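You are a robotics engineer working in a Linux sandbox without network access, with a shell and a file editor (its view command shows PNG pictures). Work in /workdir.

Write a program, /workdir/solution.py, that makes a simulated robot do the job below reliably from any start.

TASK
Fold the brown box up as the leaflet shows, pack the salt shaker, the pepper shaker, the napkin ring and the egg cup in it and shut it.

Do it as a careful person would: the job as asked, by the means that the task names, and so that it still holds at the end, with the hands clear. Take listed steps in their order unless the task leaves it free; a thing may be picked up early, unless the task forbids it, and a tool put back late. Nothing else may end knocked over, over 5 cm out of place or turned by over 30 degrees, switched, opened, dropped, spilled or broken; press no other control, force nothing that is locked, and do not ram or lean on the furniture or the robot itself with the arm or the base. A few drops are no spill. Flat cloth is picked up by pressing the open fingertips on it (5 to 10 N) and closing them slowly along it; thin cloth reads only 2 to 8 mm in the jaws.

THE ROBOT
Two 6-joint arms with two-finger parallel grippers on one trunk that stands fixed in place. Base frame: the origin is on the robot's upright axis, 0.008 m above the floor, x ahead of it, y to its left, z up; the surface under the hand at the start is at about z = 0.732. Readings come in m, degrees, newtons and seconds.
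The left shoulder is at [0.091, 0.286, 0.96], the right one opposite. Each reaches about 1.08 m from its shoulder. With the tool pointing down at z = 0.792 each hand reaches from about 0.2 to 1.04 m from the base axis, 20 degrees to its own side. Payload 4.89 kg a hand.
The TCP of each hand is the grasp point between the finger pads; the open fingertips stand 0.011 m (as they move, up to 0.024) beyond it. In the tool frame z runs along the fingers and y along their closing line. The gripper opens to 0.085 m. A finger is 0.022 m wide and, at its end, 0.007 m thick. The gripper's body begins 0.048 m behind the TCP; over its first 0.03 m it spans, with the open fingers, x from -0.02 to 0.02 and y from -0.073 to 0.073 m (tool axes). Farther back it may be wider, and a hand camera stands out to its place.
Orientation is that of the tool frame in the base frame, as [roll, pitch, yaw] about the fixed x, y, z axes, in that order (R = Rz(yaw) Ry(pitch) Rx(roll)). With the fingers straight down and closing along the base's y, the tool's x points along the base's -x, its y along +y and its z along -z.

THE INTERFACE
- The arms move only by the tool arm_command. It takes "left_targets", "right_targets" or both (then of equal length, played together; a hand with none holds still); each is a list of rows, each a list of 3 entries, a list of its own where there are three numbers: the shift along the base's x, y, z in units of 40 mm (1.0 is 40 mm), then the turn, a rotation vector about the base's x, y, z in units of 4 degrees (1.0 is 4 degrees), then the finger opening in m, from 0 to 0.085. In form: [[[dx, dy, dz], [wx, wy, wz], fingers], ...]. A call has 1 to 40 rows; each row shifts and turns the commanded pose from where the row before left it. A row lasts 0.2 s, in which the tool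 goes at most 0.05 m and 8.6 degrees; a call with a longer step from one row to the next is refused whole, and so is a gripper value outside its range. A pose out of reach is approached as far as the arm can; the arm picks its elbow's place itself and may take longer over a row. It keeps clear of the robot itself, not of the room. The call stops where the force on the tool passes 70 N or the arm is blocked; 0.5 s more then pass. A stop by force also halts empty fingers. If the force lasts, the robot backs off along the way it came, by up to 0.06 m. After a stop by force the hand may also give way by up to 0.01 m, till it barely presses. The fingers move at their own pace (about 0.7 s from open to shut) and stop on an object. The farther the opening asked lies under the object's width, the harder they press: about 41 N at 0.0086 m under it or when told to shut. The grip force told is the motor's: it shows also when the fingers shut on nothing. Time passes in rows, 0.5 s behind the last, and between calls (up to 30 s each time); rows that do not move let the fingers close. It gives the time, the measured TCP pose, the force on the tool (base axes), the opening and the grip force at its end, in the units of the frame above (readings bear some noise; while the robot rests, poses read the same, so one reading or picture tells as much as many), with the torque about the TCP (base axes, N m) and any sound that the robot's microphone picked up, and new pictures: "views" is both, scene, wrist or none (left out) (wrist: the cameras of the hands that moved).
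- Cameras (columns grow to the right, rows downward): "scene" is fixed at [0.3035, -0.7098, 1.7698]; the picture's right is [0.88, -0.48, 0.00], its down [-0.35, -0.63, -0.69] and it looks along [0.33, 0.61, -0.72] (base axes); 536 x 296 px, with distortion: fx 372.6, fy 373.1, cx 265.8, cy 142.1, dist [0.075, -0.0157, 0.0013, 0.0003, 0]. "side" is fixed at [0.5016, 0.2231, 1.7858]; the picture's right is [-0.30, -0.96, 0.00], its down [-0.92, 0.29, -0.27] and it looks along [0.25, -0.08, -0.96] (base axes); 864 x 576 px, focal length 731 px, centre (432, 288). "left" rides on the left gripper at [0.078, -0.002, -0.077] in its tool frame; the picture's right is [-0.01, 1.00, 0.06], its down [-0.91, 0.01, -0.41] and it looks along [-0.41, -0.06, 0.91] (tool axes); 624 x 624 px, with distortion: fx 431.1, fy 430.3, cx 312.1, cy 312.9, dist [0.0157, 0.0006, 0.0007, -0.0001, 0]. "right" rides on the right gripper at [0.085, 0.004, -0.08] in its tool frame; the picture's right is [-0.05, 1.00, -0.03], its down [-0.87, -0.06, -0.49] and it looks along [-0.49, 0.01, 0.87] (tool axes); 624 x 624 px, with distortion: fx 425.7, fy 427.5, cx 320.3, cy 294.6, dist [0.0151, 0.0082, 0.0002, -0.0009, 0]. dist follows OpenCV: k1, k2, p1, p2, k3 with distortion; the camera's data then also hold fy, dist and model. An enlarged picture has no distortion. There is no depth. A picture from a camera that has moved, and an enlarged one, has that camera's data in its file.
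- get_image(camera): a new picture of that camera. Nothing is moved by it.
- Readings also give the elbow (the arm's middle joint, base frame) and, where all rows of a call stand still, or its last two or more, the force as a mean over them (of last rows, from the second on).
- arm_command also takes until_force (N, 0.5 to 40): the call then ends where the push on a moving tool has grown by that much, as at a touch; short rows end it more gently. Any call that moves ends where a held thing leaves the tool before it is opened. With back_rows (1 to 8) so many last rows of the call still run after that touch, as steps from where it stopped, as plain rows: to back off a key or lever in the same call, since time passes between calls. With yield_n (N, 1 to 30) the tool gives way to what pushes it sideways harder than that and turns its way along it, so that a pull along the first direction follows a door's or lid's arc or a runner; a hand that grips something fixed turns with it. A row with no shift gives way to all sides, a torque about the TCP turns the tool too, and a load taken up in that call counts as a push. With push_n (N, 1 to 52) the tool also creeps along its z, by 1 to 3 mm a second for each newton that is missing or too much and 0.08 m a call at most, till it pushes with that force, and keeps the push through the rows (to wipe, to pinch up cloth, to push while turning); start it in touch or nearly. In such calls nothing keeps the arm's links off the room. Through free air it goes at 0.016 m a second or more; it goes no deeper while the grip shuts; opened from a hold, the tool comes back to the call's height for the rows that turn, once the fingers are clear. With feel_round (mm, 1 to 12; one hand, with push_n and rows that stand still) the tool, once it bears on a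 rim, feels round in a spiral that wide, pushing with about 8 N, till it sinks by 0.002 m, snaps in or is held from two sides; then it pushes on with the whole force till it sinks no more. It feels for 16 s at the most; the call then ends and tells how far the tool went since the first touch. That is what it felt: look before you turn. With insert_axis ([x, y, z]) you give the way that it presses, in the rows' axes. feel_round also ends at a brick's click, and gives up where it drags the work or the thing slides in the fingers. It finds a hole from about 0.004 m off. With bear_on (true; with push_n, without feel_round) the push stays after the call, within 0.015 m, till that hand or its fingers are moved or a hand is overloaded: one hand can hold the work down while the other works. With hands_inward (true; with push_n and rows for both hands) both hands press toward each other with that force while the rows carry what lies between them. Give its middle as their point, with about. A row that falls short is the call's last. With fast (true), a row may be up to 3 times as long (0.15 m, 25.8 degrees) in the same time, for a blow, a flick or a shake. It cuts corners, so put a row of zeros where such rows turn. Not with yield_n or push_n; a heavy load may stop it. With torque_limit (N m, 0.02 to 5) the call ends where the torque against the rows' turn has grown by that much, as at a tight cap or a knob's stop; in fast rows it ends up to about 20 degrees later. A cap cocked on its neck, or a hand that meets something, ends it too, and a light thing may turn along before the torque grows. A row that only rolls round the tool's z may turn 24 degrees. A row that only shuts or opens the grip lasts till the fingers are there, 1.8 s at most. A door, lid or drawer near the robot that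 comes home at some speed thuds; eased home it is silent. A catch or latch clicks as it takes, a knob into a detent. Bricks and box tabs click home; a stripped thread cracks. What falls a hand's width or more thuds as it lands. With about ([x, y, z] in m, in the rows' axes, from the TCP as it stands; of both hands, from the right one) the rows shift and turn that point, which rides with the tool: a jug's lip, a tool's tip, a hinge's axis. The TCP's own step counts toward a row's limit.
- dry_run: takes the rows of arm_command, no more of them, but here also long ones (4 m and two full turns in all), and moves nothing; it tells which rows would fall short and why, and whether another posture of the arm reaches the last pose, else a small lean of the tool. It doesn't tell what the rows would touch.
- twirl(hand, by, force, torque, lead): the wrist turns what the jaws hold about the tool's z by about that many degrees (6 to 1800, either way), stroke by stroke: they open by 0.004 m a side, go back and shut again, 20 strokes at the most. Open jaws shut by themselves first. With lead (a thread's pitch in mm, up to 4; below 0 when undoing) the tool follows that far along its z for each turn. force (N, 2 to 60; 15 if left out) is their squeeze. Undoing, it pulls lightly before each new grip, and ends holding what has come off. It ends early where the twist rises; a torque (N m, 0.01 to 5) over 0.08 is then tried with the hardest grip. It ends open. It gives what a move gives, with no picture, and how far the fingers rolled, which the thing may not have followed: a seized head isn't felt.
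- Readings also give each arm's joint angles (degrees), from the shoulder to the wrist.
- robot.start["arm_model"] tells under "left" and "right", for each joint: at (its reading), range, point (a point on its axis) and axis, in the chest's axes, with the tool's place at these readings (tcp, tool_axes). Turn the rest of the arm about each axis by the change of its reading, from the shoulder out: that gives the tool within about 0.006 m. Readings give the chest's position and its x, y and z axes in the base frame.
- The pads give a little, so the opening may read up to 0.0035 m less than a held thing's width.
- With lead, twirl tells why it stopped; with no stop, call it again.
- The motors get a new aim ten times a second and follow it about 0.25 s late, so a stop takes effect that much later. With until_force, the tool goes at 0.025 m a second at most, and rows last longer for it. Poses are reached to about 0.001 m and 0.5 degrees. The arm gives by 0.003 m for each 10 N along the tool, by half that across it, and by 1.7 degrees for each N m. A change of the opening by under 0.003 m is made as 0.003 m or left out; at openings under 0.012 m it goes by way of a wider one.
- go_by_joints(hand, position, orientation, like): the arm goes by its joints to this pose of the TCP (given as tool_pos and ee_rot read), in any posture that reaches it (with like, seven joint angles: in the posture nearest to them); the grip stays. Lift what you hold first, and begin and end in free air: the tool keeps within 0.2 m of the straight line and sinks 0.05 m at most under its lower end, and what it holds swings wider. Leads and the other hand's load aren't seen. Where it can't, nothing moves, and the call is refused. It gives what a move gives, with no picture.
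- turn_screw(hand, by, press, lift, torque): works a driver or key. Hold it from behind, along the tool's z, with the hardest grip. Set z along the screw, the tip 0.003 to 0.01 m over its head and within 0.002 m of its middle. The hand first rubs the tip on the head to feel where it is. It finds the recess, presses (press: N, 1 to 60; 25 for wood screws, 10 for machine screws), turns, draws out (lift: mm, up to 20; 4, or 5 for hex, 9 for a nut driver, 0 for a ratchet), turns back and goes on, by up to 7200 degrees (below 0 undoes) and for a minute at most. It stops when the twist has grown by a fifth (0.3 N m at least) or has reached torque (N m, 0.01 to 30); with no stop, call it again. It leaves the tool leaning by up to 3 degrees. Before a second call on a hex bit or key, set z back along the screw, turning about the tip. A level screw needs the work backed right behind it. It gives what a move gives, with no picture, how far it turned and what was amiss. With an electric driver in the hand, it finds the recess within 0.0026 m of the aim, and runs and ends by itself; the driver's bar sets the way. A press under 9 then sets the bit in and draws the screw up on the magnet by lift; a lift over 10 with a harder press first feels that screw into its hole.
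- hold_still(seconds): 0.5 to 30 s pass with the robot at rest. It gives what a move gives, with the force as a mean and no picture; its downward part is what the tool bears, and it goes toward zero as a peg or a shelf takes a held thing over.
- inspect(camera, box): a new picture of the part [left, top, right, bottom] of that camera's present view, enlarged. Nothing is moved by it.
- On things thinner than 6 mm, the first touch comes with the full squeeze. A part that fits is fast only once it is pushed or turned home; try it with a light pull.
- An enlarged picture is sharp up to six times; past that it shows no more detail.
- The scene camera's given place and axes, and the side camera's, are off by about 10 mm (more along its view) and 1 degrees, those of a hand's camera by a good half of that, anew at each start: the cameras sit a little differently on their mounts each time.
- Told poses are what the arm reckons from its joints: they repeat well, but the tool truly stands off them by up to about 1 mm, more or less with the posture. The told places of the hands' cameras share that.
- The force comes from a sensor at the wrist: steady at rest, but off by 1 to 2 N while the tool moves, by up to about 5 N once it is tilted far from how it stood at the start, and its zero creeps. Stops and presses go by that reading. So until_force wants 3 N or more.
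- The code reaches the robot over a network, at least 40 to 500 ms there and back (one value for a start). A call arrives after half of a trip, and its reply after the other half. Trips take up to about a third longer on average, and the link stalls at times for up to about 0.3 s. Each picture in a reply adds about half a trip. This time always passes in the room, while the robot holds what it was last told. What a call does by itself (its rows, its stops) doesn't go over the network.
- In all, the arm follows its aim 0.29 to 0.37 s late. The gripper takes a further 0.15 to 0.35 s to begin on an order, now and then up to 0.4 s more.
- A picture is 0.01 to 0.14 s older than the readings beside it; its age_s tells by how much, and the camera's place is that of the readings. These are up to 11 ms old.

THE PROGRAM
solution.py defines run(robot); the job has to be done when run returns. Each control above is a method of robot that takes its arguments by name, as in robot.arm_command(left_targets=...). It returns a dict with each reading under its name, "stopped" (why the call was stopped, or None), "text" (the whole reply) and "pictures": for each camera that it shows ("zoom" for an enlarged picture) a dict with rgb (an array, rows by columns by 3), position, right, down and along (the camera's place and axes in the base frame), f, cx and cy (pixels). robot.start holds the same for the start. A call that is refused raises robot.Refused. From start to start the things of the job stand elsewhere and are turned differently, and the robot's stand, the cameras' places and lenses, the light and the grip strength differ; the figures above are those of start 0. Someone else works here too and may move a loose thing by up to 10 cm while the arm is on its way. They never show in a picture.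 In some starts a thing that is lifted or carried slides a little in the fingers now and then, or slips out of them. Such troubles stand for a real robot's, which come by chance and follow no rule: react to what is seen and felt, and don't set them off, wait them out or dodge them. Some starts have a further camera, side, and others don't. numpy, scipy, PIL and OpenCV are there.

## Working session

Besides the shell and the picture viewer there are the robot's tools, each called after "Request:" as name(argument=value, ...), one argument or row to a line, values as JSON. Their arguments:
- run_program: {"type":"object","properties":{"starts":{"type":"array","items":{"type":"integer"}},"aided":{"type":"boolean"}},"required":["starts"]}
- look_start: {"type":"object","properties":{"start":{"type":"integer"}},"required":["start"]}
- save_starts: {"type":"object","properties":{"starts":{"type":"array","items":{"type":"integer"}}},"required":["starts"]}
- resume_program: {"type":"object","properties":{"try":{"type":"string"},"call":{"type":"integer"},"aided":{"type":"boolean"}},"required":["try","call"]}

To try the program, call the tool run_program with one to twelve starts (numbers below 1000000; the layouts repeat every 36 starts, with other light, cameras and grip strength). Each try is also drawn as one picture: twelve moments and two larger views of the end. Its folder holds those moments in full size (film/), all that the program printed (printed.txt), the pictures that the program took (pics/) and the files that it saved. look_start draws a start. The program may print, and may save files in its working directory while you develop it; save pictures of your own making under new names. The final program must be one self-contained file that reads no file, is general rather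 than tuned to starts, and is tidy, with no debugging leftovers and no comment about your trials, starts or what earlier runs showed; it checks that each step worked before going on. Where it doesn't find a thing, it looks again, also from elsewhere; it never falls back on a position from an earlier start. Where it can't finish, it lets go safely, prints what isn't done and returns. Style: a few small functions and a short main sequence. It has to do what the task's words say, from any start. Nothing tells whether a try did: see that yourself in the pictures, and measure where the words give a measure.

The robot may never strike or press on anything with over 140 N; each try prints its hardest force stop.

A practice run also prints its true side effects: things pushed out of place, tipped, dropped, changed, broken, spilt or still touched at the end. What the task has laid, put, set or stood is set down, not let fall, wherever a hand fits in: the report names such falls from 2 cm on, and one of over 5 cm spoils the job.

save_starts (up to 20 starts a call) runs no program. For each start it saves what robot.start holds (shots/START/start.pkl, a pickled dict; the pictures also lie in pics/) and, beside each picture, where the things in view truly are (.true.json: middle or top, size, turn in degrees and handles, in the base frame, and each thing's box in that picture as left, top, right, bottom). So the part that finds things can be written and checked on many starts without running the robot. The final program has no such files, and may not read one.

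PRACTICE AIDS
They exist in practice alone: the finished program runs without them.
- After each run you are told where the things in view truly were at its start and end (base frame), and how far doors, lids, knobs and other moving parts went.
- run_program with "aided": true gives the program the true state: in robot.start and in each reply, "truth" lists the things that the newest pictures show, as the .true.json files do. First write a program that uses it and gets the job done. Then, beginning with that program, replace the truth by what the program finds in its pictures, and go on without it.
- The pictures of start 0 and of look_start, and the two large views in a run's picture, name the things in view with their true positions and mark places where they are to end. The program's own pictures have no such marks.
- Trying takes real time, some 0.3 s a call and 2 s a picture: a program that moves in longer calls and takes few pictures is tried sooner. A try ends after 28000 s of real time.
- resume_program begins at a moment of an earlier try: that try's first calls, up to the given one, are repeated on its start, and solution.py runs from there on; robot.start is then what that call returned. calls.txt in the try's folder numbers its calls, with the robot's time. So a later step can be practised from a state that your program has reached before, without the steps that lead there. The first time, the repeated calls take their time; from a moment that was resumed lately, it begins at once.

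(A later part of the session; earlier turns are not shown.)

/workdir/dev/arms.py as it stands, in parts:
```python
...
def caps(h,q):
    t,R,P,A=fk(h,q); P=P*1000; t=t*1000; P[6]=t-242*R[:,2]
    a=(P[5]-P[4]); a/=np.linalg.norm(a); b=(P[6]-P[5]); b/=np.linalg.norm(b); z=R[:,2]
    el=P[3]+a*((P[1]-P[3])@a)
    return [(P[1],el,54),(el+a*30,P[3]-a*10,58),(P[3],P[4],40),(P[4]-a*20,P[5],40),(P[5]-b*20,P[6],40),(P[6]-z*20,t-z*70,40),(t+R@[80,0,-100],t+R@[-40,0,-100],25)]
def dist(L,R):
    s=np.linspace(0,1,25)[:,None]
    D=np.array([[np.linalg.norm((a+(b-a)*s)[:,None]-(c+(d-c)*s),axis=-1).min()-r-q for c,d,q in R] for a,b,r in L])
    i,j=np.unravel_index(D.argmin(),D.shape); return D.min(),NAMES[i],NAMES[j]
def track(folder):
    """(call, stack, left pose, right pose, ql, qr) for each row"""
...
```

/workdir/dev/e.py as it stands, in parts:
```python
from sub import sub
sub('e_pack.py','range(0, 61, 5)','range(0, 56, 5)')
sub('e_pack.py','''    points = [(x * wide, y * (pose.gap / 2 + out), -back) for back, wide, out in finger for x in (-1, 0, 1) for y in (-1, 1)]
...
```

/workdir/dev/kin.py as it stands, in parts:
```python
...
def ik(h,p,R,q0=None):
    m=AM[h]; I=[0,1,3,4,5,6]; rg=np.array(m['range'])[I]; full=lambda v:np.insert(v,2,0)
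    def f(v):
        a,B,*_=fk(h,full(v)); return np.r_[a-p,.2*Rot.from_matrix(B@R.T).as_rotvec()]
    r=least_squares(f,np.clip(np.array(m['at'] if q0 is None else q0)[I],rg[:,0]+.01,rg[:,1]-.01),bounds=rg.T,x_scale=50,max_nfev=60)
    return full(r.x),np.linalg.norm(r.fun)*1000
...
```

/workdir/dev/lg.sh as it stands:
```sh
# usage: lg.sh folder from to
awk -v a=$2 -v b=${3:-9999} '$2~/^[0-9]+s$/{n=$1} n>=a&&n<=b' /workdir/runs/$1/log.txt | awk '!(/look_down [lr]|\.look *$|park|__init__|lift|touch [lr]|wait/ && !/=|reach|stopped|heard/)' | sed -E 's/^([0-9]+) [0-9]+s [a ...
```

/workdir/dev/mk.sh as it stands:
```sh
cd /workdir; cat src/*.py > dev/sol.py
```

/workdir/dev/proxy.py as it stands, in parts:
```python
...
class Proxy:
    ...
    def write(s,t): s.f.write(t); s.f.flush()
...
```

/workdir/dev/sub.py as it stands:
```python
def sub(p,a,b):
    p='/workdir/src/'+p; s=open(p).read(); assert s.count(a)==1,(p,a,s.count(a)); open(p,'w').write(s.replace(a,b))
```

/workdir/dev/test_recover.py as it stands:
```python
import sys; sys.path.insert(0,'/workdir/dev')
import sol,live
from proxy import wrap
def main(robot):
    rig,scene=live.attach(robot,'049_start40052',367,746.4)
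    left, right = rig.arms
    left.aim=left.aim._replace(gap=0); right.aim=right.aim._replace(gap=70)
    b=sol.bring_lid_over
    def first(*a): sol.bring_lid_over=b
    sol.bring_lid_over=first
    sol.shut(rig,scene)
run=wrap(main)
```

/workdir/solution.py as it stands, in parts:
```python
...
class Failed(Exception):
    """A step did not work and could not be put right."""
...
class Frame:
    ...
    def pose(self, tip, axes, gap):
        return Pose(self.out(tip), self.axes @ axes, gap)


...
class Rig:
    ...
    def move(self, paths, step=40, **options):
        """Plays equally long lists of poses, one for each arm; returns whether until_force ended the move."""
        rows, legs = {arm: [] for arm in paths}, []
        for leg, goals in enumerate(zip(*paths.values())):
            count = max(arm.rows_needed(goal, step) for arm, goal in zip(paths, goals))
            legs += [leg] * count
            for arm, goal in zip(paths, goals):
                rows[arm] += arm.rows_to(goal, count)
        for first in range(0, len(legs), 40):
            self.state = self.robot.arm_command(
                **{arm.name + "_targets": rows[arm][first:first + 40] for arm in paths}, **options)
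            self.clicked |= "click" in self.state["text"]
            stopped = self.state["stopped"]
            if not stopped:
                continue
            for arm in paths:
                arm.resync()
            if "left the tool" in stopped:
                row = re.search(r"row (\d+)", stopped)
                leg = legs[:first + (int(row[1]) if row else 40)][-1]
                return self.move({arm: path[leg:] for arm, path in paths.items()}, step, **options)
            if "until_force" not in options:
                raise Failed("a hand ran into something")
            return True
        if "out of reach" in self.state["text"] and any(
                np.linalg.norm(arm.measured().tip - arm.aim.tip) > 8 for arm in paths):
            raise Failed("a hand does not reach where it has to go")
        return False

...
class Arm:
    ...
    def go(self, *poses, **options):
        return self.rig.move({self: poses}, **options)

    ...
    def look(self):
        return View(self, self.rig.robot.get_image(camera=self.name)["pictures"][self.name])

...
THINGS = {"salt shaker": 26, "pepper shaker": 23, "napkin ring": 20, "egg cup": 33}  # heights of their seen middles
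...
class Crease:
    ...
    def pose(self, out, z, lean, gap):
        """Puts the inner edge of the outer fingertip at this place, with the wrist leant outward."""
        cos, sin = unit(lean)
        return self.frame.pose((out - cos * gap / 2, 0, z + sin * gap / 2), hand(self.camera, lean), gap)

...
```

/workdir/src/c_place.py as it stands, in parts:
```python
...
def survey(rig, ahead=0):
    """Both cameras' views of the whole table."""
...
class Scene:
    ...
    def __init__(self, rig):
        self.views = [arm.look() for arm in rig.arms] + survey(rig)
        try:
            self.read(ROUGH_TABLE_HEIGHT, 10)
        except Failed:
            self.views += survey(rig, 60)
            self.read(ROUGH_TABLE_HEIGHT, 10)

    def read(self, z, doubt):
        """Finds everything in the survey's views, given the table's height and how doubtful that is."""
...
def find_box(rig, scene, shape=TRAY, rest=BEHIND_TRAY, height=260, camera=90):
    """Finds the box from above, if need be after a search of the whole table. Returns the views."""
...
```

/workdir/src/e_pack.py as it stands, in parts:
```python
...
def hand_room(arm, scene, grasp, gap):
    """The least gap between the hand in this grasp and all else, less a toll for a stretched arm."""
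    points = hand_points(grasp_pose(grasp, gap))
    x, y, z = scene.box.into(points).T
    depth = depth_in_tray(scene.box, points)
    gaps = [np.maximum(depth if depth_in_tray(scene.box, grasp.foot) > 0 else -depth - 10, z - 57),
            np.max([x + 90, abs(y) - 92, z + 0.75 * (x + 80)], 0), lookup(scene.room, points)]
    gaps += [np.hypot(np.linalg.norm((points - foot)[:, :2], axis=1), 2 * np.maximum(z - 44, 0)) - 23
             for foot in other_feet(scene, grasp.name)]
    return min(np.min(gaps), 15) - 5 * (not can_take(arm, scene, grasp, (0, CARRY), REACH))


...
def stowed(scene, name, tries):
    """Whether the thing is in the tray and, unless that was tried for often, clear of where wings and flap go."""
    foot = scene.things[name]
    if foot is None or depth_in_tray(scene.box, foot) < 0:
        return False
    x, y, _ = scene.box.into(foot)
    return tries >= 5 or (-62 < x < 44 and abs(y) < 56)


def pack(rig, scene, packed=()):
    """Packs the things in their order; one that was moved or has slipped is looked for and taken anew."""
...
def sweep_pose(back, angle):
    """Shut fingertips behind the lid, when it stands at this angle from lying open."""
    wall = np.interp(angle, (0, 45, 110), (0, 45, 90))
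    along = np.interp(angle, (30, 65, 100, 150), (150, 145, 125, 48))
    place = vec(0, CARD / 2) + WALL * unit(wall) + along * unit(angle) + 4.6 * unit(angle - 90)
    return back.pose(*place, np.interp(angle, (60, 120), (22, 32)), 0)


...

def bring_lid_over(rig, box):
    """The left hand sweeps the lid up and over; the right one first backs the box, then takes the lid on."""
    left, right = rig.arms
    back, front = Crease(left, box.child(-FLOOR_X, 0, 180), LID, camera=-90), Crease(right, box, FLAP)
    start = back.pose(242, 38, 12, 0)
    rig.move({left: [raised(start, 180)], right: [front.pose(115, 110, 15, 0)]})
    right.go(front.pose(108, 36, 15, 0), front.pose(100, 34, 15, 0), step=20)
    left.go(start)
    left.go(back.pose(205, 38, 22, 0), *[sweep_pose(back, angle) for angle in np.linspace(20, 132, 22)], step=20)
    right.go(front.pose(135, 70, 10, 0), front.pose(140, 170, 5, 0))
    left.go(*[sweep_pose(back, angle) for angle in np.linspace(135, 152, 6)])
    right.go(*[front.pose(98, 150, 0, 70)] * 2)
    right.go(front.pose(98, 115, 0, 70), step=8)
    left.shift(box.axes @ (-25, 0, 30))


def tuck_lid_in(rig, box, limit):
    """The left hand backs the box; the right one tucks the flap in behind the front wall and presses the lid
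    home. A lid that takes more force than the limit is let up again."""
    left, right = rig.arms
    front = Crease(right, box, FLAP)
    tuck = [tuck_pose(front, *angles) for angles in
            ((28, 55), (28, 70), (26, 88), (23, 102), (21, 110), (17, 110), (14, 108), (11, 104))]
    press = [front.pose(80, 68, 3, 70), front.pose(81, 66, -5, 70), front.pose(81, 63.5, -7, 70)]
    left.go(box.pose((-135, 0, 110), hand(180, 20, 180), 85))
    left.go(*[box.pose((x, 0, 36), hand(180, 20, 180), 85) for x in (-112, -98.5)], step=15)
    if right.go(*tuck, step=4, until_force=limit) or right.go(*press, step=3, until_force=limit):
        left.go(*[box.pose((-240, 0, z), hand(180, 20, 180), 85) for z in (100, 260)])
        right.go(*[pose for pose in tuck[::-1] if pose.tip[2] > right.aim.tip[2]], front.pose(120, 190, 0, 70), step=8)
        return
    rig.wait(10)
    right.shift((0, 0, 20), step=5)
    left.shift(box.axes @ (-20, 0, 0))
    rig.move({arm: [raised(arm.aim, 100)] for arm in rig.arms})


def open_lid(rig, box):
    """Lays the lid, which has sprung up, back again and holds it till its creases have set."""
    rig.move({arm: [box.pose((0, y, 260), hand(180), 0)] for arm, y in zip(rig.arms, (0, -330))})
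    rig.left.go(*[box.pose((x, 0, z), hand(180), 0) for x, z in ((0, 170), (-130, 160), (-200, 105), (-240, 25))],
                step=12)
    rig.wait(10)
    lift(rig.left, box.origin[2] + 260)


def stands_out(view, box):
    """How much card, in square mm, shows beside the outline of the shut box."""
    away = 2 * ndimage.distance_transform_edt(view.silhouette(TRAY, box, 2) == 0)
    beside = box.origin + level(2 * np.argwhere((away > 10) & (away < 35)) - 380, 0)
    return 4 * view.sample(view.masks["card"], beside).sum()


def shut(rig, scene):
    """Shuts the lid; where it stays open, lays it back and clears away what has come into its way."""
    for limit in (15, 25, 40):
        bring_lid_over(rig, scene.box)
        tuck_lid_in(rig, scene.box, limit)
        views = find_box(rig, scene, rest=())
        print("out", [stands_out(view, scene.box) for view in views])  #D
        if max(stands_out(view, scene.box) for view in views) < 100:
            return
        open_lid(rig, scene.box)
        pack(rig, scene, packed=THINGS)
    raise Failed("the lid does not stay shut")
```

```bash
cd /workdir/dev && python - <<E
from arms import *
for f,call in (('../runs/055_start40052',20),('../runs/044_start11',370),('../runs/043_start11',None)):
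    T,Rr=track(f)
    if call is None:
        call=[n for n,r in enumerate(Rr) if 'shut' in r[3]][3]
    print(f,call, Rr[call][2]['stopped'])
    for n,i,st,l,r,ql,qr,last in T:
        if n==call and i>6:
            q=ik('left',*l,ql)[0]
            d=dist(caps('left',q),caps('right',ik('right',*r,qr)[0]))
            print(i,(l[0]*1000).round(),q,round(d[0]),d[1:])
E
```

```text
../runs/055_start40052 20 stopped in row 25 (left hand): the force on the tool passed its limit at 74 N (the readings are from after the stop); the commanded pose is now the measured one
7 [315.  26. 900.] [ 48.4   4.8   0.  132.1 152.9 105.1 -47.3] 114 ('hand', 'elbow')
8 [328.  25. 913.] [ 47.1   4.    0.  130.4 150.7 104.7 -48.6] 103 ('hand', 'elbow')
9 [341.  24. 924.] [ 45.9   3.7   0.  128.7 148.9 104.4 -49.8] 94 ('hand', 'elbow')
10 [355.  24. 933.] [ 44.6   3.6   0.  127.  147.5 104.  -51.1] 87 ('hand', 'elbow')
11 [369.  23. 942.] [ 43.5   3.8   0.  125.4 146.8 104.  -52.3] 81 ('hand', 'elbow')
12 [385.  22. 948.] [ 42.4   4.5   0.  124.2 147.2 104.2 -53.5] 78 ('hand', 'elbow')
13 [401.  21. 951.] [ 41.4   5.5   0.  123.  148.  104.4 -54.7] 76 ('hand', 'elbow')
14 [417.  20. 953.] [ 40.4   6.7   0.  122.  149.1 104.5 -55.8] 75 ('hand', 'elbow')
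15 [432.  19. 953.] [ 39.5   8.    0.  120.9 150.4 104.7 -56.9] 75 ('hand', 'elbow')
16 [448.  18. 952.] [ 38.7   9.5   0.  120.  151.9 104.9 -57.9] 77 ('hand', 'elbow')
17 [463.  17. 949.] [ 37.8  11.    0.  119.1 153.6 105.  -58.9] 79 ('hand', 'elbow')
18 [477.  16. 946.] [ 37.1  12.7   0.  118.4 155.4 105.2 -59.8] 83 ('hand', 'elbow')
19 [489.  15. 936.] [ 36.5  14.8   0.  118.1 158.3 105.3 -60.6] 89 ('hand', 'elbow')
20 [500.  14. 925.] [ 36.1  16.9   0.  118.  161.2 105.6 -61.2] 96 ('hand', 'elbow')
21 [505.  14. 914.] [ 35.9  18.8   0.  118.3 164.2 105.9 -61.5] 102 ('hand', 'elbow')
22 [509.  14. 903.] [ 35.8  20.5   0.  118.6 166.9 106.2 -61.8] 109 ('hand', 'elbow')
23 [511.  14. 892.] [ 35.7  22.    0.  118.8 168.5 106.2 -61.9] 115 ('hand', 'elbow')
24 [512.  13. 881.] [ 35.6  23.3   0.  119.  170.1 106.1 -62. ] 121 ('hand', 'elbow')
../runs/044_start11 370 None
7 [316.  27. 887.] [ 48.4   6.7   0.  132.9 155.5 105.4 -46.8] 112 ('hand', 'elbow')
8 [329.  26. 900.] [ 47.1   5.8   0.  131.3 153.3 105.  -48.1] 102 ('hand', 'elbow')
9 [342.  26. 911.] [ 45.8   5.3   0.  129.7 151.5 104.7 -49.3] 92 ('hand', 'elbow')
10 [356.  25. 920.] [ 44.5   5.1   0.  128.  150.  104.3 -50.6] 84 ('hand', 'elbow')
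11 [370.  24. 929.] [ 43.4   5.3   0.  126.5 149.3 104.2 -51.8] 78 ('hand', 'elbow')
12 [386.  23. 934.] [ 42.4   5.9   0.  125.2 149.6 104.5 -53. ] 75 ('hand', 'elbow')
13 [402.  22. 938.] [ 41.3   6.8   0.  124.1 150.5 104.7 -54.2] 72 ('hand', 'elbow')
14 [418.  21. 939.] [ 40.4   8.    0.  123.  151.5 104.8 -55.3] 71 ('hand', 'elbow')
15 [433.  21. 940.] [ 39.4   9.3   0.  122.  152.8 105.  -56.4] 71 ('hand', 'elbow')
16 [449.  20. 939.] [ 38.5  10.8   0.  121.  154.3 105.1 -57.5] 73 ('hand', 'elbow')
17 [464.  19. 936.] [ 37.7  12.3   0.  120.1 155.9 105.3 -58.5] 76 ('hand', 'elbow')
18 [478.  18. 932.] [ 37.   14.    0.  119.3 157.8 105.4 -59.4] 79 ('hand', 'elbow')
19 [490.  18. 923.] [ 36.4  16.2   0.  119.  160.6 105.6 -60.2] 86 ('hand', 'elbow')
20 [501.  17. 912.] [ 35.9  18.3   0.  118.8 163.5 105.9 -60.8] 93 ('hand', 'elbow')
21 [506.  17. 901.] [ 35.8  20.2   0.  119.1 166.5 106.2 -61.2] 99 ('hand', 'elbow')
22 [510.  17. 889.] [ 35.7  22.    0.  119.3 169.1 106.5 -61.4] 106 ('hand', 'elbow')
23 [512.  16. 878.] [ 35.5  23.5   0.  119.4 170.8 106.4 -61.6] 113 ('hand', 'elbow')
24 [513.  16. 868.] [ 35.5  24.9   0.  119.6 172.4 106.4 -61.6] 119 ('hand', 'elbow')
../runs/043_start11 369 None
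7 [318. -15. 886.] [ 53.1  12.2   0.  124.4 148.1 109.  -32.3] 52 ('hand', 'elbow')
8 [331. -14. 899.] [ 51.7  11.2   0.  123.1 146.3 108.7 -33.7] 40 ('hand', 'elbow')
9 [344. -12. 910.] [ 50.3  10.6   0.  121.9 144.9 108.4 -35.1] 30 ('hand', 'elbow')
10 [358. -11. 920.] [ 48.9  10.2   0.  120.7 143.7 108.1 -36.6] 21 ('hand', 'elbow')
11 [372.  -9. 928.] [ 47.6  10.1   0.  119.6 143.2 108.2 -38. ] 16 ('hand', 'elbow')
12 [388.  -7. 934.] [ 46.4  10.4   0.  118.7 143.6 108.6 -39.3] 13 ('hand', 'elbow')
13 [404.  -5. 937.] [ 45.2  11.    0.  117.9 144.4 109.  -40.8] 12 ('hand', 'elbow')
14 [419.  -3. 939.] [ 44.1  11.8   0.  117.1 145.4 109.3 -42.1] 13 ('hand', 'elbow')
15 [435.  -2. 939.] [ 43.   12.8   0.  116.4 146.7 109.7 -43.5] 16 ('hand', 'elbow')
16 [450.   0. 938.] [ 41.9  13.9   0.  115.8 148.2 110.  -44.8] 20 ('hand', 'elbow')
17 [465.   2. 936.] [ 40.9  15.2   0.  115.2 149.9 110.3 -46. ] 26 ('hand', 'elbow')
18 [480.   4. 932.] [ 40.   16.5   0.  114.7 151.8 110.6 -47.1] 32 ('hand', 'elbow')
19 [492.   5. 922.] [ 39.3  18.4   0.  114.6 154.6 110.9 -48.1] 41 ('hand', 'elbow')
20 [502.   6. 911.] [ 38.7  20.3   0.  114.6 157.4 111.3 -48.9] 50 ('hand', 'elbow')
21 [507.   7. 900.] [ 38.5  22.    0.  115.  160.2 111.8 -49.4] 58 ('hand', 'elbow')
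22 [511.   7. 889.] [ 38.4  23.7   0.  115.3 162.8 112.2 -49.7] 66 ('hand', 'elbow')
23 [514.   8. 878.] [ 38.2  25.1   0.  115.4 164.4 112.1 -49.9] 74 ('hand', 'elbow')
24 [515.   8. 867.] [ 38.2  26.4   0.  115.7 166.  112.1 -50. ] 81 ('hand', 'elbow')
```

View /workdir/runs/055_start40052/film/11_824s.png

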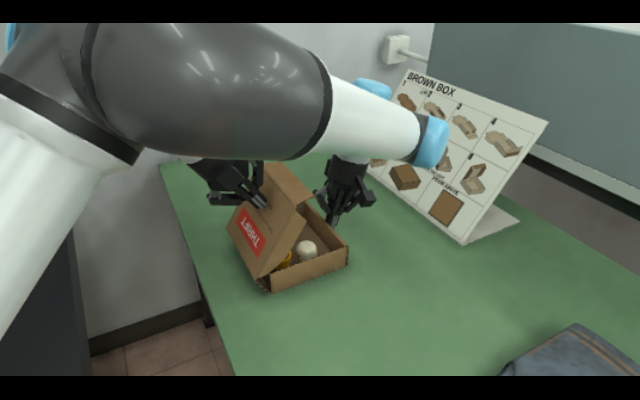

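```bash
cd /workdir/dev && cat sub.py && python - <<'E'
from sub import sub
sub('e_pack.py','z + 0.75 * (x + 80)','z + scene.lid_slope * (x + 80)')
sub('c_place.py','''        self.views = [arm.look() for arm in rig.arms] + survey(rig)
''','''        self.lid_slope = 0.75  # how steeply the open lid may rise behind the tray
        self.views = [arm.look() for arm in rig.arms] + survey(rig)
''')
sub('e_pack.py','(-62 < x < 44 and abs(y) < 56)','(-62 < x < 38 and abs(y) < 50)')
sub('e_pack.py','''def bring_lid_over(rig, box):
    """The left hand sweeps the lid up and over; the right one first backs the box, then takes the lid on."""
''','''def bring_lid_over(rig, box, standing):
    """The left hand sweeps the lid up and over, or pushes a standing one at its foot; the right hand first
    backs the box, then takes the lid on."""
''')
sub('e_pack.py','''    left.go(back.pose(205, 38, 22, 0), *[sweep_pose(back, angle) for angle in np.linspace(20, 132, 22)], step=20)
''','''    if standing:
        left.go(back.pose(80, 45, 32, 0), back.pose(2, 62, 32, 0), sweep_pose(back, 132), step=8)
    else:
        left.go(back.pose(205, 38, 22, 0), *[sweep_pose(back, angle) for angle in np.linspace(20, 132, 22)], step=20)
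''')
sub('e_pack.py','''    home. A lid that takes more force than the limit is let up again."""''','''    home. Returns whether that took less force than the limit; if not, the lid is let up again."""''')
sub('e_pack.py','''step=8)
        return
''','''step=8)
        return False
''')
s=open('../src/e_pack.py').read()
a=s.index('\n\ndef open_lid'); b=s.index('\n\ndef stands_out')
s=s[:a]+'    return True\n'+s[b:]
a=s.index('def shut(')
s=s[:a]+'''def shut(rig, scene):
    """Shuts the lid, clearing away what has come into its way."""
    blocked = False
    for attempt, limit in enumerate((15, 25, 40)):
        if blocked:
            scene.lid_slope = 20
            pack(rig, scene, packed=THINGS)
        bring_lid_over(rig, scene.box, standing=attempt > 0)
        blocked = not tuck_lid_in(rig, scene.box, limit)
        views = find_box(rig, scene, rest=())
        print("out", [stands_out(view, scene.box) for view in views])  #D
        if not blocked and max(stands_out(view, scene.box) for view in views) < 100:
            return
    raise Failed("the lid does not stay shut")


'''
open('../src/e_pack.py','w').write(s)
E
cd .. && sed -i 's/def first(\*a)/def first(*a,**k)/' dev/test_recover.py && sh dev/mk.sh && cp dev/test_recover.py solution.py && tail -75 src/e_pack.py
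```

```text
def sub(p,a,b):
    p='/workdir/src/'+p; s=open(p).read(); assert s.count(a)==1,(p,a,s.count(a)); open(p,'w').write(s.replace(a,b))
    return back.pose(*place, np.interp(angle, (60, 120), (22, 32)), 0)


def tuck_pose(front, rise, bend):
    """One fingertip on the lid, which rises by so much, and the other on its flap, which is so far bent."""
    corner = vec(-FLOOR_X, CARD / 2 + WALL) + LID * unit(rise)
    place = corner + 27 * unit(rise - bend) + CARD / 2 * unit(rise - bend + 90)
    depth = (corner - place) @ unit(rise + 90) + CARD / 2
    return front.pose(*place, np.degrees(np.arcsin(depth / 70)) - rise, 70)


def bring_lid_over(rig, box, standing):
    """The left hand sweeps the lid up and over, or pushes a standing one at its foot; the right hand first
    backs the box, then takes the lid on."""
    left, right = rig.arms
    back, front = Crease(left, box.child(-FLOOR_X, 0, 180), LID, camera=-90), Crease(right, box, FLAP)
    start = back.pose(242, 38, 12, 0)
    rig.move({left: [raised(start, 180)], right: [front.pose(115, 110, 15, 0)]})
    right.go(front.pose(108, 36, 15, 0), front.pose(100, 34, 15, 0), step=20)
    left.go(start)
    if standing:
        left.go(back.pose(80, 45, 32, 0), back.pose(2, 62, 32, 0), sweep_pose(back, 132), step=8)
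    else:
        left.go(back.pose(205, 38, 22, 0), *[sweep_pose(back, angle) for angle in np.linspace(20, 132, 22)], step=20)
    right.go(front.pose(135, 70, 10, 0), front.pose(140, 170, 5, 0))
    left.go(*[sweep_pose(back, angle) for angle in np.linspace(135, 152, 6)])
    right.go(*[front.pose(98, 150, 0, 70)] * 2)
    right.go(front.pose(98, 115, 0, 70), step=8)
    left.shift(box.axes @ (-25, 0, 30))


def tuck_lid_in(rig, box, limit):
    """The left hand backs the box; the right one tucks the flap in behind the front wall and presses the lid
    home. Returns whether that took less force than the limit; if not, the lid is let up again."""
    left, right = rig.arms
    front = Crease(right, box, FLAP)
    tuck = [tuck_pose(front, *angles) for angles in
            ((28, 55), (28, 70), (26, 88), (23, 102), (21, 110), (17, 110), (14, 108), (11, 104))]
    press = [front.pose(80, 68, 3, 70), front.pose(81, 66, -5, 70), front.pose(81, 63.5, -7, 70)]
    left.go(box.pose((-135, 0, 110), hand(180, 20, 180), 85))
    left.go(*[box.pose((x, 0, 36), hand(180, 20, 180), 85) for x in (-112, -98.5)], step=15)
    if right.go(*tuck, step=4, until_force=limit) or right.go(*press, step=3, until_force=limit):
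        left.go(*[box.pose((-240, 0, z), hand(180, 20, 180), 85) for z in (100, 260)])
        right.go(*[pose for pose in tuck[::-1] if pose.tip[2] > right.aim.tip[2]], front.pose(120, 190, 0, 70), step=8)
        return False
    rig.wait(10)
    right.shift((0, 0, 20), step=5)
    left.shift(box.axes @ (-20, 0, 0))
    rig.move({arm: [raised(arm.aim, 100)] for arm in rig.arms})
    return True


def stands_out(view, box):
    """How much card, in square mm, shows beside the outline of the shut box."""
    away = 2 * ndimage.distance_transform_edt(view.silhouette(TRAY, box, 2) == 0)
    beside = box.origin + level(2 * np.argwhere((away > 10) & (away < 35)) - 380, 0)
    return 4 * view.sample(view.masks["card"], beside).sum()


def shut(rig, scene):
    """Shuts the lid, clearing away what has come into its way."""
    blocked = False
    for attempt, limit in enumerate((15, 25, 40)):
        if blocked:
            scene.lid_slope = 20
            pack(rig, scene, packed=THINGS)
        bring_lid_over(rig, scene.box, standing=attempt > 0)
        blocked = not tuck_lid_in(rig, scene.box, limit)
        views = find_box(rig, scene, rest=())
        print("out", [stands_out(view, scene.box) for view in views])  #D
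        if not blocked and max(stands_out(view, scene.box) for view in views) < 100:
            return
    raise Failed("the lid does not stay shut")
```

Request:
resume_program(
  try="049_start40052",
  call=376,
  aided=true,
)

```text
start 40052: the program ran to its end; ended at 870 s after 51 calls; force stops 0; side effects: none; picture: runs/056_start40052/film.png
truly, at the start (base frame, m): brown box middle [0.629, 0.131, 0.748], turned 138.0 degrees; salt shaker middle [0.827, 0.282, 0.767], turned 37.0 degrees; brown box inside top [0.628, 0.13, 0.75], turned 138.0 degrees; pepper shaker middle [0.688, 0.423, 0.767], turned -17.0 degrees; napkin ring middle [0.924, 0.38, 0.76], turned -115.0 degrees; egg cup middle [0.919, 0.297, 0.767], turned -86.0 degrees; brown box left lid wing middle [0.558, -0.108, 0.748], turned to 0.0 degrees (shut 90.0, open 0.0); brown box lid middle [0.48, -0.033, 0.748], turned to 0.0 degrees (shut 90.0, open 0.0); brown box left back ear middle [0.641, -0.031, 0.748], turned to 0.0 degrees (shut 90.0, open 0.0); brown box back wall middle [0.553, 0.047, 0.748], turned to -0.0 degrees (shut 90.0, open 0.0); brown box lid flap middle [0.411, -0.11, 0.748], turned to 0.0 degrees (shut 90.0, open 0.0); brown box right lid wing middle [0.398, 0.036, 0.748], turned to 0.0 degrees (shut 90.0, open 0.0); brown box left side middle [0.716, 0.052, 0.748], turned to 0.0 degrees (shut 90.0, open 0.0); brown box right back ear middle [0.466, 0.127, 0.748], turned to 0.0 degrees (shut 90.0, open 0.0); brown box right side middle [0.541, 0.21, 0.748], turned to 0.0 degrees (shut 90.0, open 0.0); brown box right front ear middle [0.616, 0.294, 0.748], turned to -0.0 degrees (shut 90.0, open 0.0)
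truly, at the end (base frame, m): brown box middle [0.568, 0.008, 0.748], turned 86.0 degrees; napkin ring middle [0.595, 0.045, 0.763], turned 146.0 degrees; brown box left lid wing middle [0.559, -0.076, 0.78], turned to 96.7 degrees (shut 90.0, open 0.0); brown box right lid wing middle [0.57, 0.094, 0.78], turned to 93.5 degrees (shut 90.0, open 0.0); brown box left side middle [0.562, -0.084, 0.775], turned to 89.4 degrees (shut 90.0, open 0.0); brown box right side middle [0.574, 0.099, 0.775], turned to 89.7 degrees (shut 90.0, open 0.0); brown box lid middle [0.561, 0.008, 0.8], turned to 92.9 degrees (shut 90.0, open 0.0); brown box left back ear middle [0.481, -0.049, 0.775], turned to 89.5 degrees (shut 90.0, open 0.0); brown box wall top middle [0.652, 0.002, 0.802], turned to 78.6 degrees (shut 90.0, open 0.0); brown box back wall middle [0.481, 0.014, 0.775], turned to 87.7 degrees (shut 90.0, open 0.0); brown box lid flap middle [0.643, 0.003, 0.777], turned to 86.9 degrees (shut 90.0, open 0.0); brown box inner wall middle [0.648, 0.003, 0.776], turned to 100.5 degrees (shut 90.0, open 0.0); brown box front wall middle [0.655, 0.002, 0.775], turned to 89.6 degrees (shut 90.0, open 0.0)
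truly, parts that move: brown box left lid wing turns from 90 (shut) to 0 (open) degrees: 0 at the start, 0 to 97.5 on the way, 96.7 at the end; brown box lid turns from 90 (shut) to 0 (open) degrees: 0 at the start, 0 to 92.9 on the way, 92.9 at the end; brown box left back ear turns from 90 (shut) to 0 (open) degrees: 0 at the start, 0 to 89.5 on the way, 89.5 at the end; brown box back wall turns from 90 (shut) to 0 (open) degrees: -0 at the start, -0 to 90.5 on the way, 87.7 at the end; brown box lid flap turns from 90 (shut) to 0 (open) degrees: 0 at the start, 0 to 102.6 on the way, 86.9 at the end; brown box right lid wing turns from 90 (shut) to 0 (open) degrees: 0 at the start, 0 to 95.7 on the way, 93.5 at the end; brown box left side turns from 90 (shut) to 0 (open) degrees: 0 at the start, 0 to 89.4 on the way, 89.4 at the end; brown box right back ear turns from 90 (shut) to 0 (open) degrees: 0 at the start, 0 to 89.5 on the way, 89.5 at the end
```

```bash
cd /workdir && cp dev/solution_047.py solution.py && sh dev/lg.sh 056_start40052 0 100
```

```text
0 757s  brown=573,8,748,87,0 napkin=566,73,763,160,0 lf=58 wt=79 l=61 iw=100 bw=90 fw=90 llw=98 rlw=96 lfe=90 ls=89 rs=90 box=1017,35,879,-93,0 
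box [569.3   9.3 746.4] -3.249618792749992 {'salt shaker': array([ 21.7, -39.4]), 'pepper shaker': array([-38.5,  32.1]), 'napkin ring': array([18.3, 29.8]), 'egg cup': array([-40.1, -35.6])
1 tuck_lid_in l 434,17,856.6 w85 F0,0,2 
2 tuck_lid_in l 471,15,782.6 w85 F-1,0,1 
3 tuck_lid_in r 605,8,825.0 w72 F2,-1,4 brown=571,8,748,87,0 napkin=564,73,764,160,1 bw=86 lf=102 l=75 touch
4 tuck_lid_in l 329,23,1007.1 w85 F0,0,1 
5 tuck_lid_in r 606,7,846.5 w70 F0,0,0 brown=566,8,748,87,0 napkin=559,73,763,160,0 lf=71 l=71 stopped in row 7 (right hand): the held thing left the tool; the commanded pose is now the meas
6 tuck_lid_in r 654,4,936.4 w70 F0,0,0 lf=60 l=41 bw=46 
8 look salt=584,-30,770,77,0 pepper=526,44,770,23,0 egg=524,-26,770,-121,0 rbe=87 lbe=86 
tray [565.4   9.3 746.4] -3.6588179642156664
out [np.float32(3855.19), np.float32(4418.7803)]
tray [565.5   9.  746.4] -3.671508806008414
packed [array([ 23. , -38.9]), array([-41.7,  31.8]), array([-40. , -36.4])]
13 pack l 575,158,926.2 w62 F0,0,0 r 544,-321,1075.9 w85 F0,0,-1 
pick napkin ring [560.9  62.7 749.6] 245 0 -1.1224144972509982
14 pick l 568,110,882.5 w62 F0,1,0 
15 pick l 561,62,839.4 w62 F0,0,0 
seen [562.3  68.3 749.6]
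17 pick l 563,68,801.2 w62 F0,0,0 
seen [562.2  67.3 749.6]
19 pick l 562,67,759.2 w62 F0,0,0 
20 set_gap l 562,67,761.1 w46 F0,0,0 napkin=564,71,764,161,0 
put [22.  35.   3.2] (230, 0) 3.1250000000000453
21 put l 590,43,841.4 w46 F0,1,0 napkin=593,46,844,146,0 
24 put l 590,42,760.0 w46 F0,0,0 napkin=593,46,763,146,0 touch
down [ 0.5 -0.4  0.4]
25 set_gap l 590,42,757.5 w55 F0,0,0 
27 put l 590,42,906.0 w55 F0,0,0 
28 pack l 574,158,926.6 w62 F0,0,0 
tray [565.3   9.2 746.4] -3.7492751565171076
packed [array([ 23. , -39.4]), array([-41.6,  31.7]), array([-39.9, -36.8]), array([25.2, 38.4])]
32 bring_lid_over l 237,30,965.3 w0 F0,0,1 r 679,2,856.7 w0 F0,0,-1 
33 bring_lid_over r 665,2,780.1 w0 F0,0,-1 
34 bring_lid_over l 237,31,784.4 w0 F0,1,1 
35 bring_lid_over l 526,11,861.0 w0 F-1,1,2 l=52 bw=81 rbe=89 
36 bring_lid_over r 705,0,915.9 w0 F0,0,-1 lbe=89 
37 bring_lid_over l 518,12,827.6 w0 F0,1,3 brown=568,8,748,87,0 l=65 bw=84 rlw=94 
38 bring_lid_over r 628,4,896.8 w70 F0,0,0 salt=586,-30,770,77,0 
39 bring_lid_over r 628,5,861.7 w70 F0,-1,0 l=68 
40 bring_lid_over l 494,14,857.8 w0 F0,1,2 
41 tuck_lid_in l 430,17,856.3 w85 F0,0,1 
42 tuck_lid_in l 467,15,782.9 w85 F-1,1,2 pepper=528,44,770,23,0 napkin=595,45,763,146,0 
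43 tuck_lid_in r 605,6,813.6 w71 F2,-1,0 brown=566,8,748,86,0 salt=584,-31,770,77,0 pepper=526,44,770,23,0 napkin=593,45,763,146,0 bw=87 lf=96 l=81 
44 tuck_lid_in r 611,6,807.0 w70 F0,-1,2 brown=568,8,748,86,0 salt=586,-31,770,77,0 pepper=528,44,770,23,0 napkin=595,45,763,146,0 l=92 lf=87 
46 tuck_lid_in r 611,5,825.9 w70 F-1,0,0 
47 tuck_lid_in l 447,16,782.7 w85 F0,1,1 
48 tuck_lid_in l 447,16,882.8 w85 F0,0,1 r 610,6,925.3 w70 F0,0,-1 
tray [565.2   8.4 746.4] -4.855772034492336
out [np.float32(0.0), np.float32(0.0)]
```

View /workdir/runs/056_start40052/film.png

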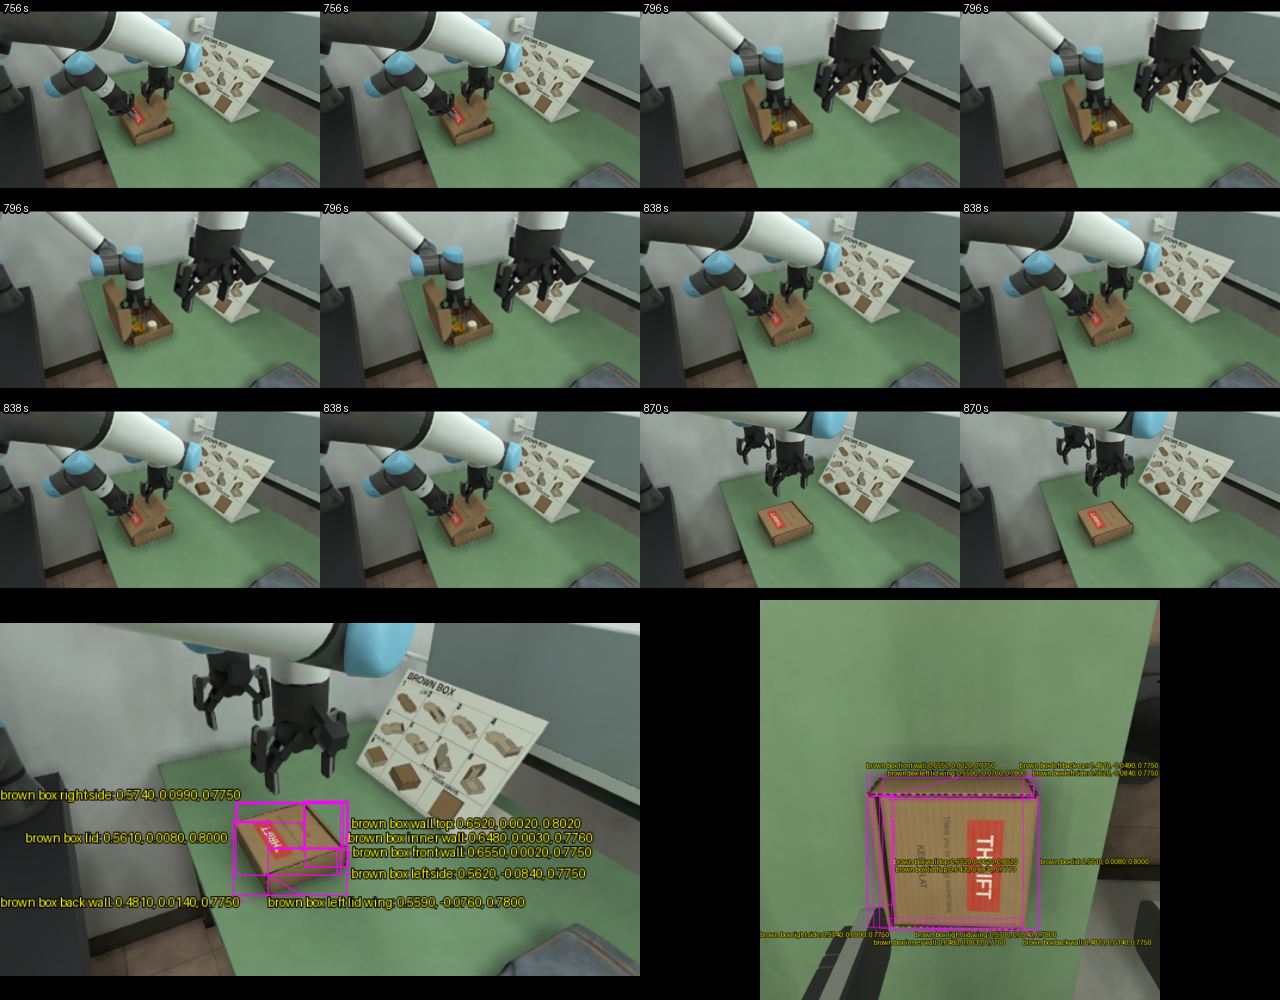

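```bash
cd /workdir && cat dev/final.sh && sed -n '18,400p' src/d_fold.py
```

```text
cd /workdir; cat src/*.py | grep -v '#D$' > solution.py; sh dev/mk.sh
awk 'length>120{print "long", FNR}' solution.py; grep -n "print(" solution.py; python -m pyflakes solution.py 2>/dev/null; python -c "import ast;ast.parse(open('solution.py').read())"; wc -l solution.py

def park(arm, box, x=0, camera=180):
    """Takes the hand up and to its own side of the box."""
    lift(arm, max(box.origin[2] + 110, arm.aim.tip[2]))
    arm.go(box.pose((x, 200 * arm.side, 130), box.axes.T @ arm.aim.axes, arm.aim.gap),
           box.pose((x, 200 * arm.side, 130), hand(camera * arm.side), arm.aim.gap))


def hold(arm, box, x):
    """Presses the card on the table, on the arm's own side, till the hand is next moved."""
    pose = box.pose((x, 45 * arm.side, 8), hand(90 * arm.side, 25, 90 * arm.side), 0)
    arm.go(pose._replace(tip=box.out((x, 130 * arm.side, 120))), raised(pose, 100))
    touch(arm, pose, 8)
    arm.go(arm.aim, arm.aim, push_n=38, bear_on=True, insert_axis=[-0.24, 0, -0.97])


def prise(crease, top, back=15):
    """Feels for the flat panel's edge, lifts it by that edge and lets it spring back.
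    Returns whether the panel came along; the crease's place is corrected by what was felt."""
    arm, length = crease.arm, crease.length

    def at(out, z):
        return crease.pose(out, z, 8, 45)

    def load():
        return (arm.force() - free) @ crease.frame.axes
    arm.go(at(length + 13, 90))
    arm.go(at(length + 13, 5), step=25)
    free = arm.force()
    for z in (-1.5, -3, -4.5, -6):
        arm.go(at(length + 13, z), step=3)
        if load()[2] > 2:
            break
    z = crease.felt(8)[1]
    arm.go(at(length + 12, z - 1))
    for overlap in np.arange(-3, 18, 2.5):
        arm.go(at(length - overlap, z - 1), step=3)
        if load()[0] > 6:
            break
    else:
        arm.go(at(length + 13, 8), step=10)
        return False
    print("edge", crease.felt(8)[0] - length, z)  #D
    crease.frame = crease.frame.child(crease.felt(8)[0] - length, 0)
    arm.go(*[at(*(length - 6) * unit(angle) + (0, z - 0.5 * (angle == 0))) for angle in np.linspace(0, top, 12)])
    lifted = np.linalg.norm(load()) > 3
    arm.go(*[at(*(length + 5) * unit(angle)) for angle in np.linspace(top, back, 4)], step=10)
    return lifted


def swing(crease, top, seconds):
    """Gets under the prised panel, bends it over and holds it till the crease has set."""
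    arm, length = crease.arm, crease.length

    def at(angle):
        under = np.interp(angle, (14, 35, 65), (0.242 * length - 3, 0.242 * length - 2, 14))
        lean = np.interp(angle, (120, 170), (25, 8))
        edge = vec(0, CARD / 2) + length * unit(angle) + CARD / 2 * unit(angle - 90)
        return crease.pose(*edge - under * unit(max(90 - lean, angle)), lean, 35)
    arm.go(crease.pose(length + 5, 4, 25, 35), step=10)
    arm.go(*map(at, np.linspace(14, top, 18)), step=8)
    arm.rig.wait(seconds)
    loaded = arm.force()
    arm.go(*map(at, np.linspace(top, 0.55 * top, 5)), step=15)
    arm.shift(crease.frame.axes @ (8, 0, 50))
    arm.rig.wait(0.5)
    print("swing", np.linalg.norm(loaded - arm.force()))  #D
    return np.linalg.norm(loaded - arm.force()) > 1.5


def fold_panel(name, crease, prised, top, seconds):
    """Folds a flat panel; it is bent well past where it is to stay, since card springs back."""
    for _ in range(4):
        prise(crease, prised)
        if swing(crease, top, seconds):
            return
    raise Failed(f"the {name} does not fold")


def fold_side(arm, box):
    fold_panel("side", Crease(arm, box.child(0, FLOOR_Y * arm.side, 90 * arm.side), WALL + 0.2), 40, 157, 12)


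def fold_wing(arm, box):
    fold_panel("wing", Crease(arm, box.child(-240, WING_Y * arm.side, 90 * arm.side), WING), 46, 165, 10)


def fold_ear(arm, box, end):
    """Sweeps an ear of the standing side inward with the shut fingers; end is 1 in front, -1 at the back."""
    mirror = vec(end, arm.side)

    def at(angle):
        normal = unit(90 - angle)
        finger = CARD / 2 + max(abs(normal) @ (11, 6), abs(normal) @ (7.5, 13))
        place = (vec(EAR_X, 93) + 42 * unit(-angle) + finger * normal) * mirror
        lean = np.interp(angle, (40, 120), (10, 0))
        return box.pose((*place, np.interp(angle, (0, 100), (14, 24))), hand(180, lean, 90 * arm.side), 0)
    unfolded = box.out([(*(vec(EAR_X, 95) + 45 * unit(angle)) * mirror, 40) for angle in range(0, 30, 2)])
    for _ in range(3):
        arm.go(raised(at(-40), 70))
        arm.go(at(-40), step=25)
        arm.go(*map(at, np.linspace(-30, 147, 16)), step=12)
        arm.rig.wait(8)
        arm.go(*map(at, np.linspace(147, 80, 5)), step=15)
        lift(arm, box.origin[2] + 90)
        view = arm.look()
        print("ear", view.sample(view.masks["card"], unfolded).mean(), view.sample(view.masks["table"], unfolded).mean())  #D
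        if view.sample(view.masks["card"], unfolded).mean() < 0.3:
            return
    raise Failed("an ear does not fold in")


def roll_pose(crease, wall, bend, gap):
    """The back of the inner finger against the inner wall, which is so far bent from the front wall."""
    lean, slope = 10, wall + bend
    across, up, along, normal = unit(-lean), unit(90 - lean), unit(slope), unit(slope - 90)
    edge = vec(0, CARD / 2) + WALL * unit(wall) + WALL_TOP * unit(wall + bend / 2) + CARD / 2 * normal + 50 * along
    under = np.interp(slope, (24, 55, 110, 140), (17, 30, 30, 16))
    if slope < 90 - lean:
        return crease.pose(*edge + (gap + 13) * across - under * up, lean, gap)
    corners = [-gap * across, -(gap + 6) * across, 6 * up - (gap + 13) * across]
    nearest = min(corner @ normal for corner in corners)
    return crease.pose(*edge - (under + corners[1] @ along) * along - nearest * normal, lean, gap)


def pinch_walls(crease):
    """Folds the inner wall down between the jaws; where its tabs catch on the floor, draws them up over it.
    Returns whether both walls are in the jaws."""
    arm = crease.arm
    for z, gap in ((40, 40), (36, 40), (32, 40), (29, 40), (26, 37), (22, 34), (21, 28), (20, 22), (20, 16), (20, 13)):
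        arm.go(crease.pose(2, z, 0, gap), step=3)
    arm.set_gap(0)
    astride = arm.aim
    for rise in [*range(4, 25, 4), 0] * 3:
        tip, _, gap = arm.measured()
        if gap < 11.5 or tip[2] > arm.aim.tip[2] + 8:
            break
        arm.go(astride._replace(tip=astride.tip + crease.frame.axes @ (rise / 3, 0, rise)), step=2)
    arm.go(astride, step=3)
    return arm.measured().gap > 7


def roll_front_wall(arm, box):
    """Stands the front wall up and rolls the inner wall over; ends with the jaws astride both.
    Returns the box's frame, corrected by what was felt."""
    inner = Crease(arm, box.child(143, 15 * arm.side), 53.5)
    for _ in range(4):
        prise(inner, 70, back=24)
        box = inner.frame.child(-143, -15 * arm.side)
        crease = Crease(arm, box.child(FLOOR_X, 15 * arm.side), WALL)
        start = roll_pose(crease, 0, 24, 0)
        outside = start._replace(tip=start.tip + box.axes @ (8, 0, 0))
        arm.go(raised(arm.aim, 30), raised(outside, 35))
        arm.go(outside, step=20)
        arm.go(*[roll_pose(crease, *stage) for stage in (
            (0, 24, 0), (1, 33, 0), (4, 40, 0), (8, 46, 0), (12, 53, 0), (15, 62, 0), (20, 68, 0), (28, 68, 0),
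            (36, 67, 0), (44, 65, 0), (52, 63, 8), (60, 61, 16), (68, 59, 24), (76, 57, 32), (86, 52, 40))], step=8)
        arm.go(*[roll_pose(crease, 86, bend, 40) for bend in np.linspace(55, 100, 8)], step=10)
        if pinch_walls(crease):
            return box
        let_go(arm, 40)
    raise Failed("the front wall does not roll over")


def lock_tabs(arm, box):
    """Presses the top of the wall that the other hand pinches, till its tabs are heard to click into the floor."""
    rig, pincher, axes = arm.rig, arm.rig.other(arm), hand(90 * arm.side, 20, 90 * arm.side)
    astride = pincher.aim._replace(gap=13)
    lift(arm, box.origin[2] + 80)
    arm.go(box.pose((-20, 70 * arm.side, 85), axes, 0), box.pose((81, 65 * arm.side, 85), axes, 0))
    for pinch in (7.5, 4, 8.5, 0):
        pincher.set_gap(pinch)
        arm.go(box.pose((81, 62 * arm.side, 64), axes, 0), step=10)
        print("pinch", pincher.measured().gap)  #D
        with suppress(Failed):
            for _ in range(10):
                rig.move({arm: [raised(arm.aim, -3)], pincher: [raised(pincher.aim, -1.2)]}, step=1.5)
                if arm.force()[2] > (30 if rig.clicked else 43):
                    break
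        lift(arm, box.origin[2] + 100)
        if rig.clicked:
            return
        pincher.set_gap(13)
        pincher.go(astride, step=3)
    raise Failed("the tabs do not click into their slots")


def side_grip(arm, box, x, lean):
    """Takes hold of the side wall."""
    pose = box.pose((x, 92 * arm.side, 30), hand(180, lean), 30)
    arm.go(pose._replace(tip=pose.tip - 90 * pose.axes[:, 2]))
    arm.go(pose, step=20)
    if arm.set_gap(0) < 0.8:
        raise Failed("the side wall is not between the fingers")
    return arm.aim


def let_go(arm, gap=30):
    arm.set_gap(gap)
    arm.shift(-70 * arm.aim.axes[:, 2])


def about_back_crease(box, pose, angle):
    """The pose turned about the back wall's crease; positive angles raise the lid's end."""
    axis = box.out((-FLOOR_X, 0, CARD / 2))
    spin = box.axes @ turn("y", angle) @ box.axes.T
    return Pose(axis + spin @ (pose.tip - axis), spin @ pose.axes, pose.gap)


def fold_back_wall(arm, box, way):
    """Slides the box ahead by way and, while the other hand holds the lid down, stands the tray on its
    back wall for a while. Returns the box's new frame."""
    grip = side_grip(arm, box, -35, 35)
    park(arm.rig.other(arm), box, way - 220, 90)

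    def at(angle, share):
        pose = about_back_crease(box, grip, -angle)
        return pose._replace(tip=pose.tip + box.axes @ (way * share, 0, 0))
    arm.go(*[at(angle, 0.6 + angle / 50) for angle in range(0, 21, 5)], step=12)
    hold(arm.rig.other(arm), box, way - 220)
    arm.go(*[at(angle, 1) for angle in range(25, 91, 5)], step=12)
    arm.rig.wait(8)
    if arm.measured().gap < 0.8:
        raise Failed("the tray slipped out of the fingers")
    arm.go(*[at(angle, 1) for angle in np.linspace(90, 25, 12)])
    let_go(arm)
    return box.child(way, 0)


def change_hands(arm, box, x, camera=180):
    """The arm takes over holding the card down, and the other one makes ready."""
    park(arm, box, x, 90)
    hold(arm, box, x)
    park(arm.rig.other(arm), box, x, camera)


def slide_tray(rig, scene, goal):
    arm = rig.left
    park(rig.right, scene.box, 0, 90)
    side_grip(arm, scene.box, 0, 0)
    arm.go(goal.pose((0, 92, 30), hand(180), 0), step=12)
    let_go(arm)
    scene.box = goal


def fold_tray(rig, scene):
    """The leaflet's first steps: sides up, front ears in, front wall up, inner wall rolled in and locked."""
    left, right, box = rig.left, rig.right, scene.box
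    rig.move({left: [box.pose((0, 200, 130), hand(180), 0)], right: [box.pose((0, -200, 130), hand(-90), 0)]})
    hold(right, box, 0)
    fold_side(left, box)
    change_hands(left, box, 0)
    fold_side(right, box)
    fold_ear(right, box, 1)
    change_hands(right, box, -45)
    fold_ear(left, box, 1)
    park(left, box, 120, 90)
    box = roll_front_wall(left, box)
    lock_tabs(right, box)
    park(right, box, 0, 90)
    let_go(left, 40)


def fold_lid(rig, scene):
    """The leaflet's next steps: back ears in, back wall up, the lid's wings and flap in."""
    left, right, home = rig.left, rig.right, scene.box
    find_box(rig, scene)
    box = scene.box
    park(right, box)
    hold(left, box, 30)
    fold_ear(right, box, -1)
    change_hands(right, box, 30)
    fold_ear(left, box, -1)
    scene.box = box = fold_back_wall(left, box, 390 - scene.table.into(box.origin)[0])
    park(left, box, -220)
    fold_wing(left, box)
    change_hands(left, box, -220)
    fold_wing(right, box)
    park(right, box, -300, 90)
    fold_panel("flap", Crease(right, box.child(-302.6, -45, 180), FLAP, camera=-90), 46, 106, 5)
    park(right, box, -100, 90)
    left.go(*[about_back_crease(box, left.aim, angle) for angle in range(3, 55, 3)])
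    lift(left, box.origin[2] + 220)
    find_box(rig, scene)
    slide_tray(rig, scene, Frame(*home.origin, SHUTTING_YAW))
```

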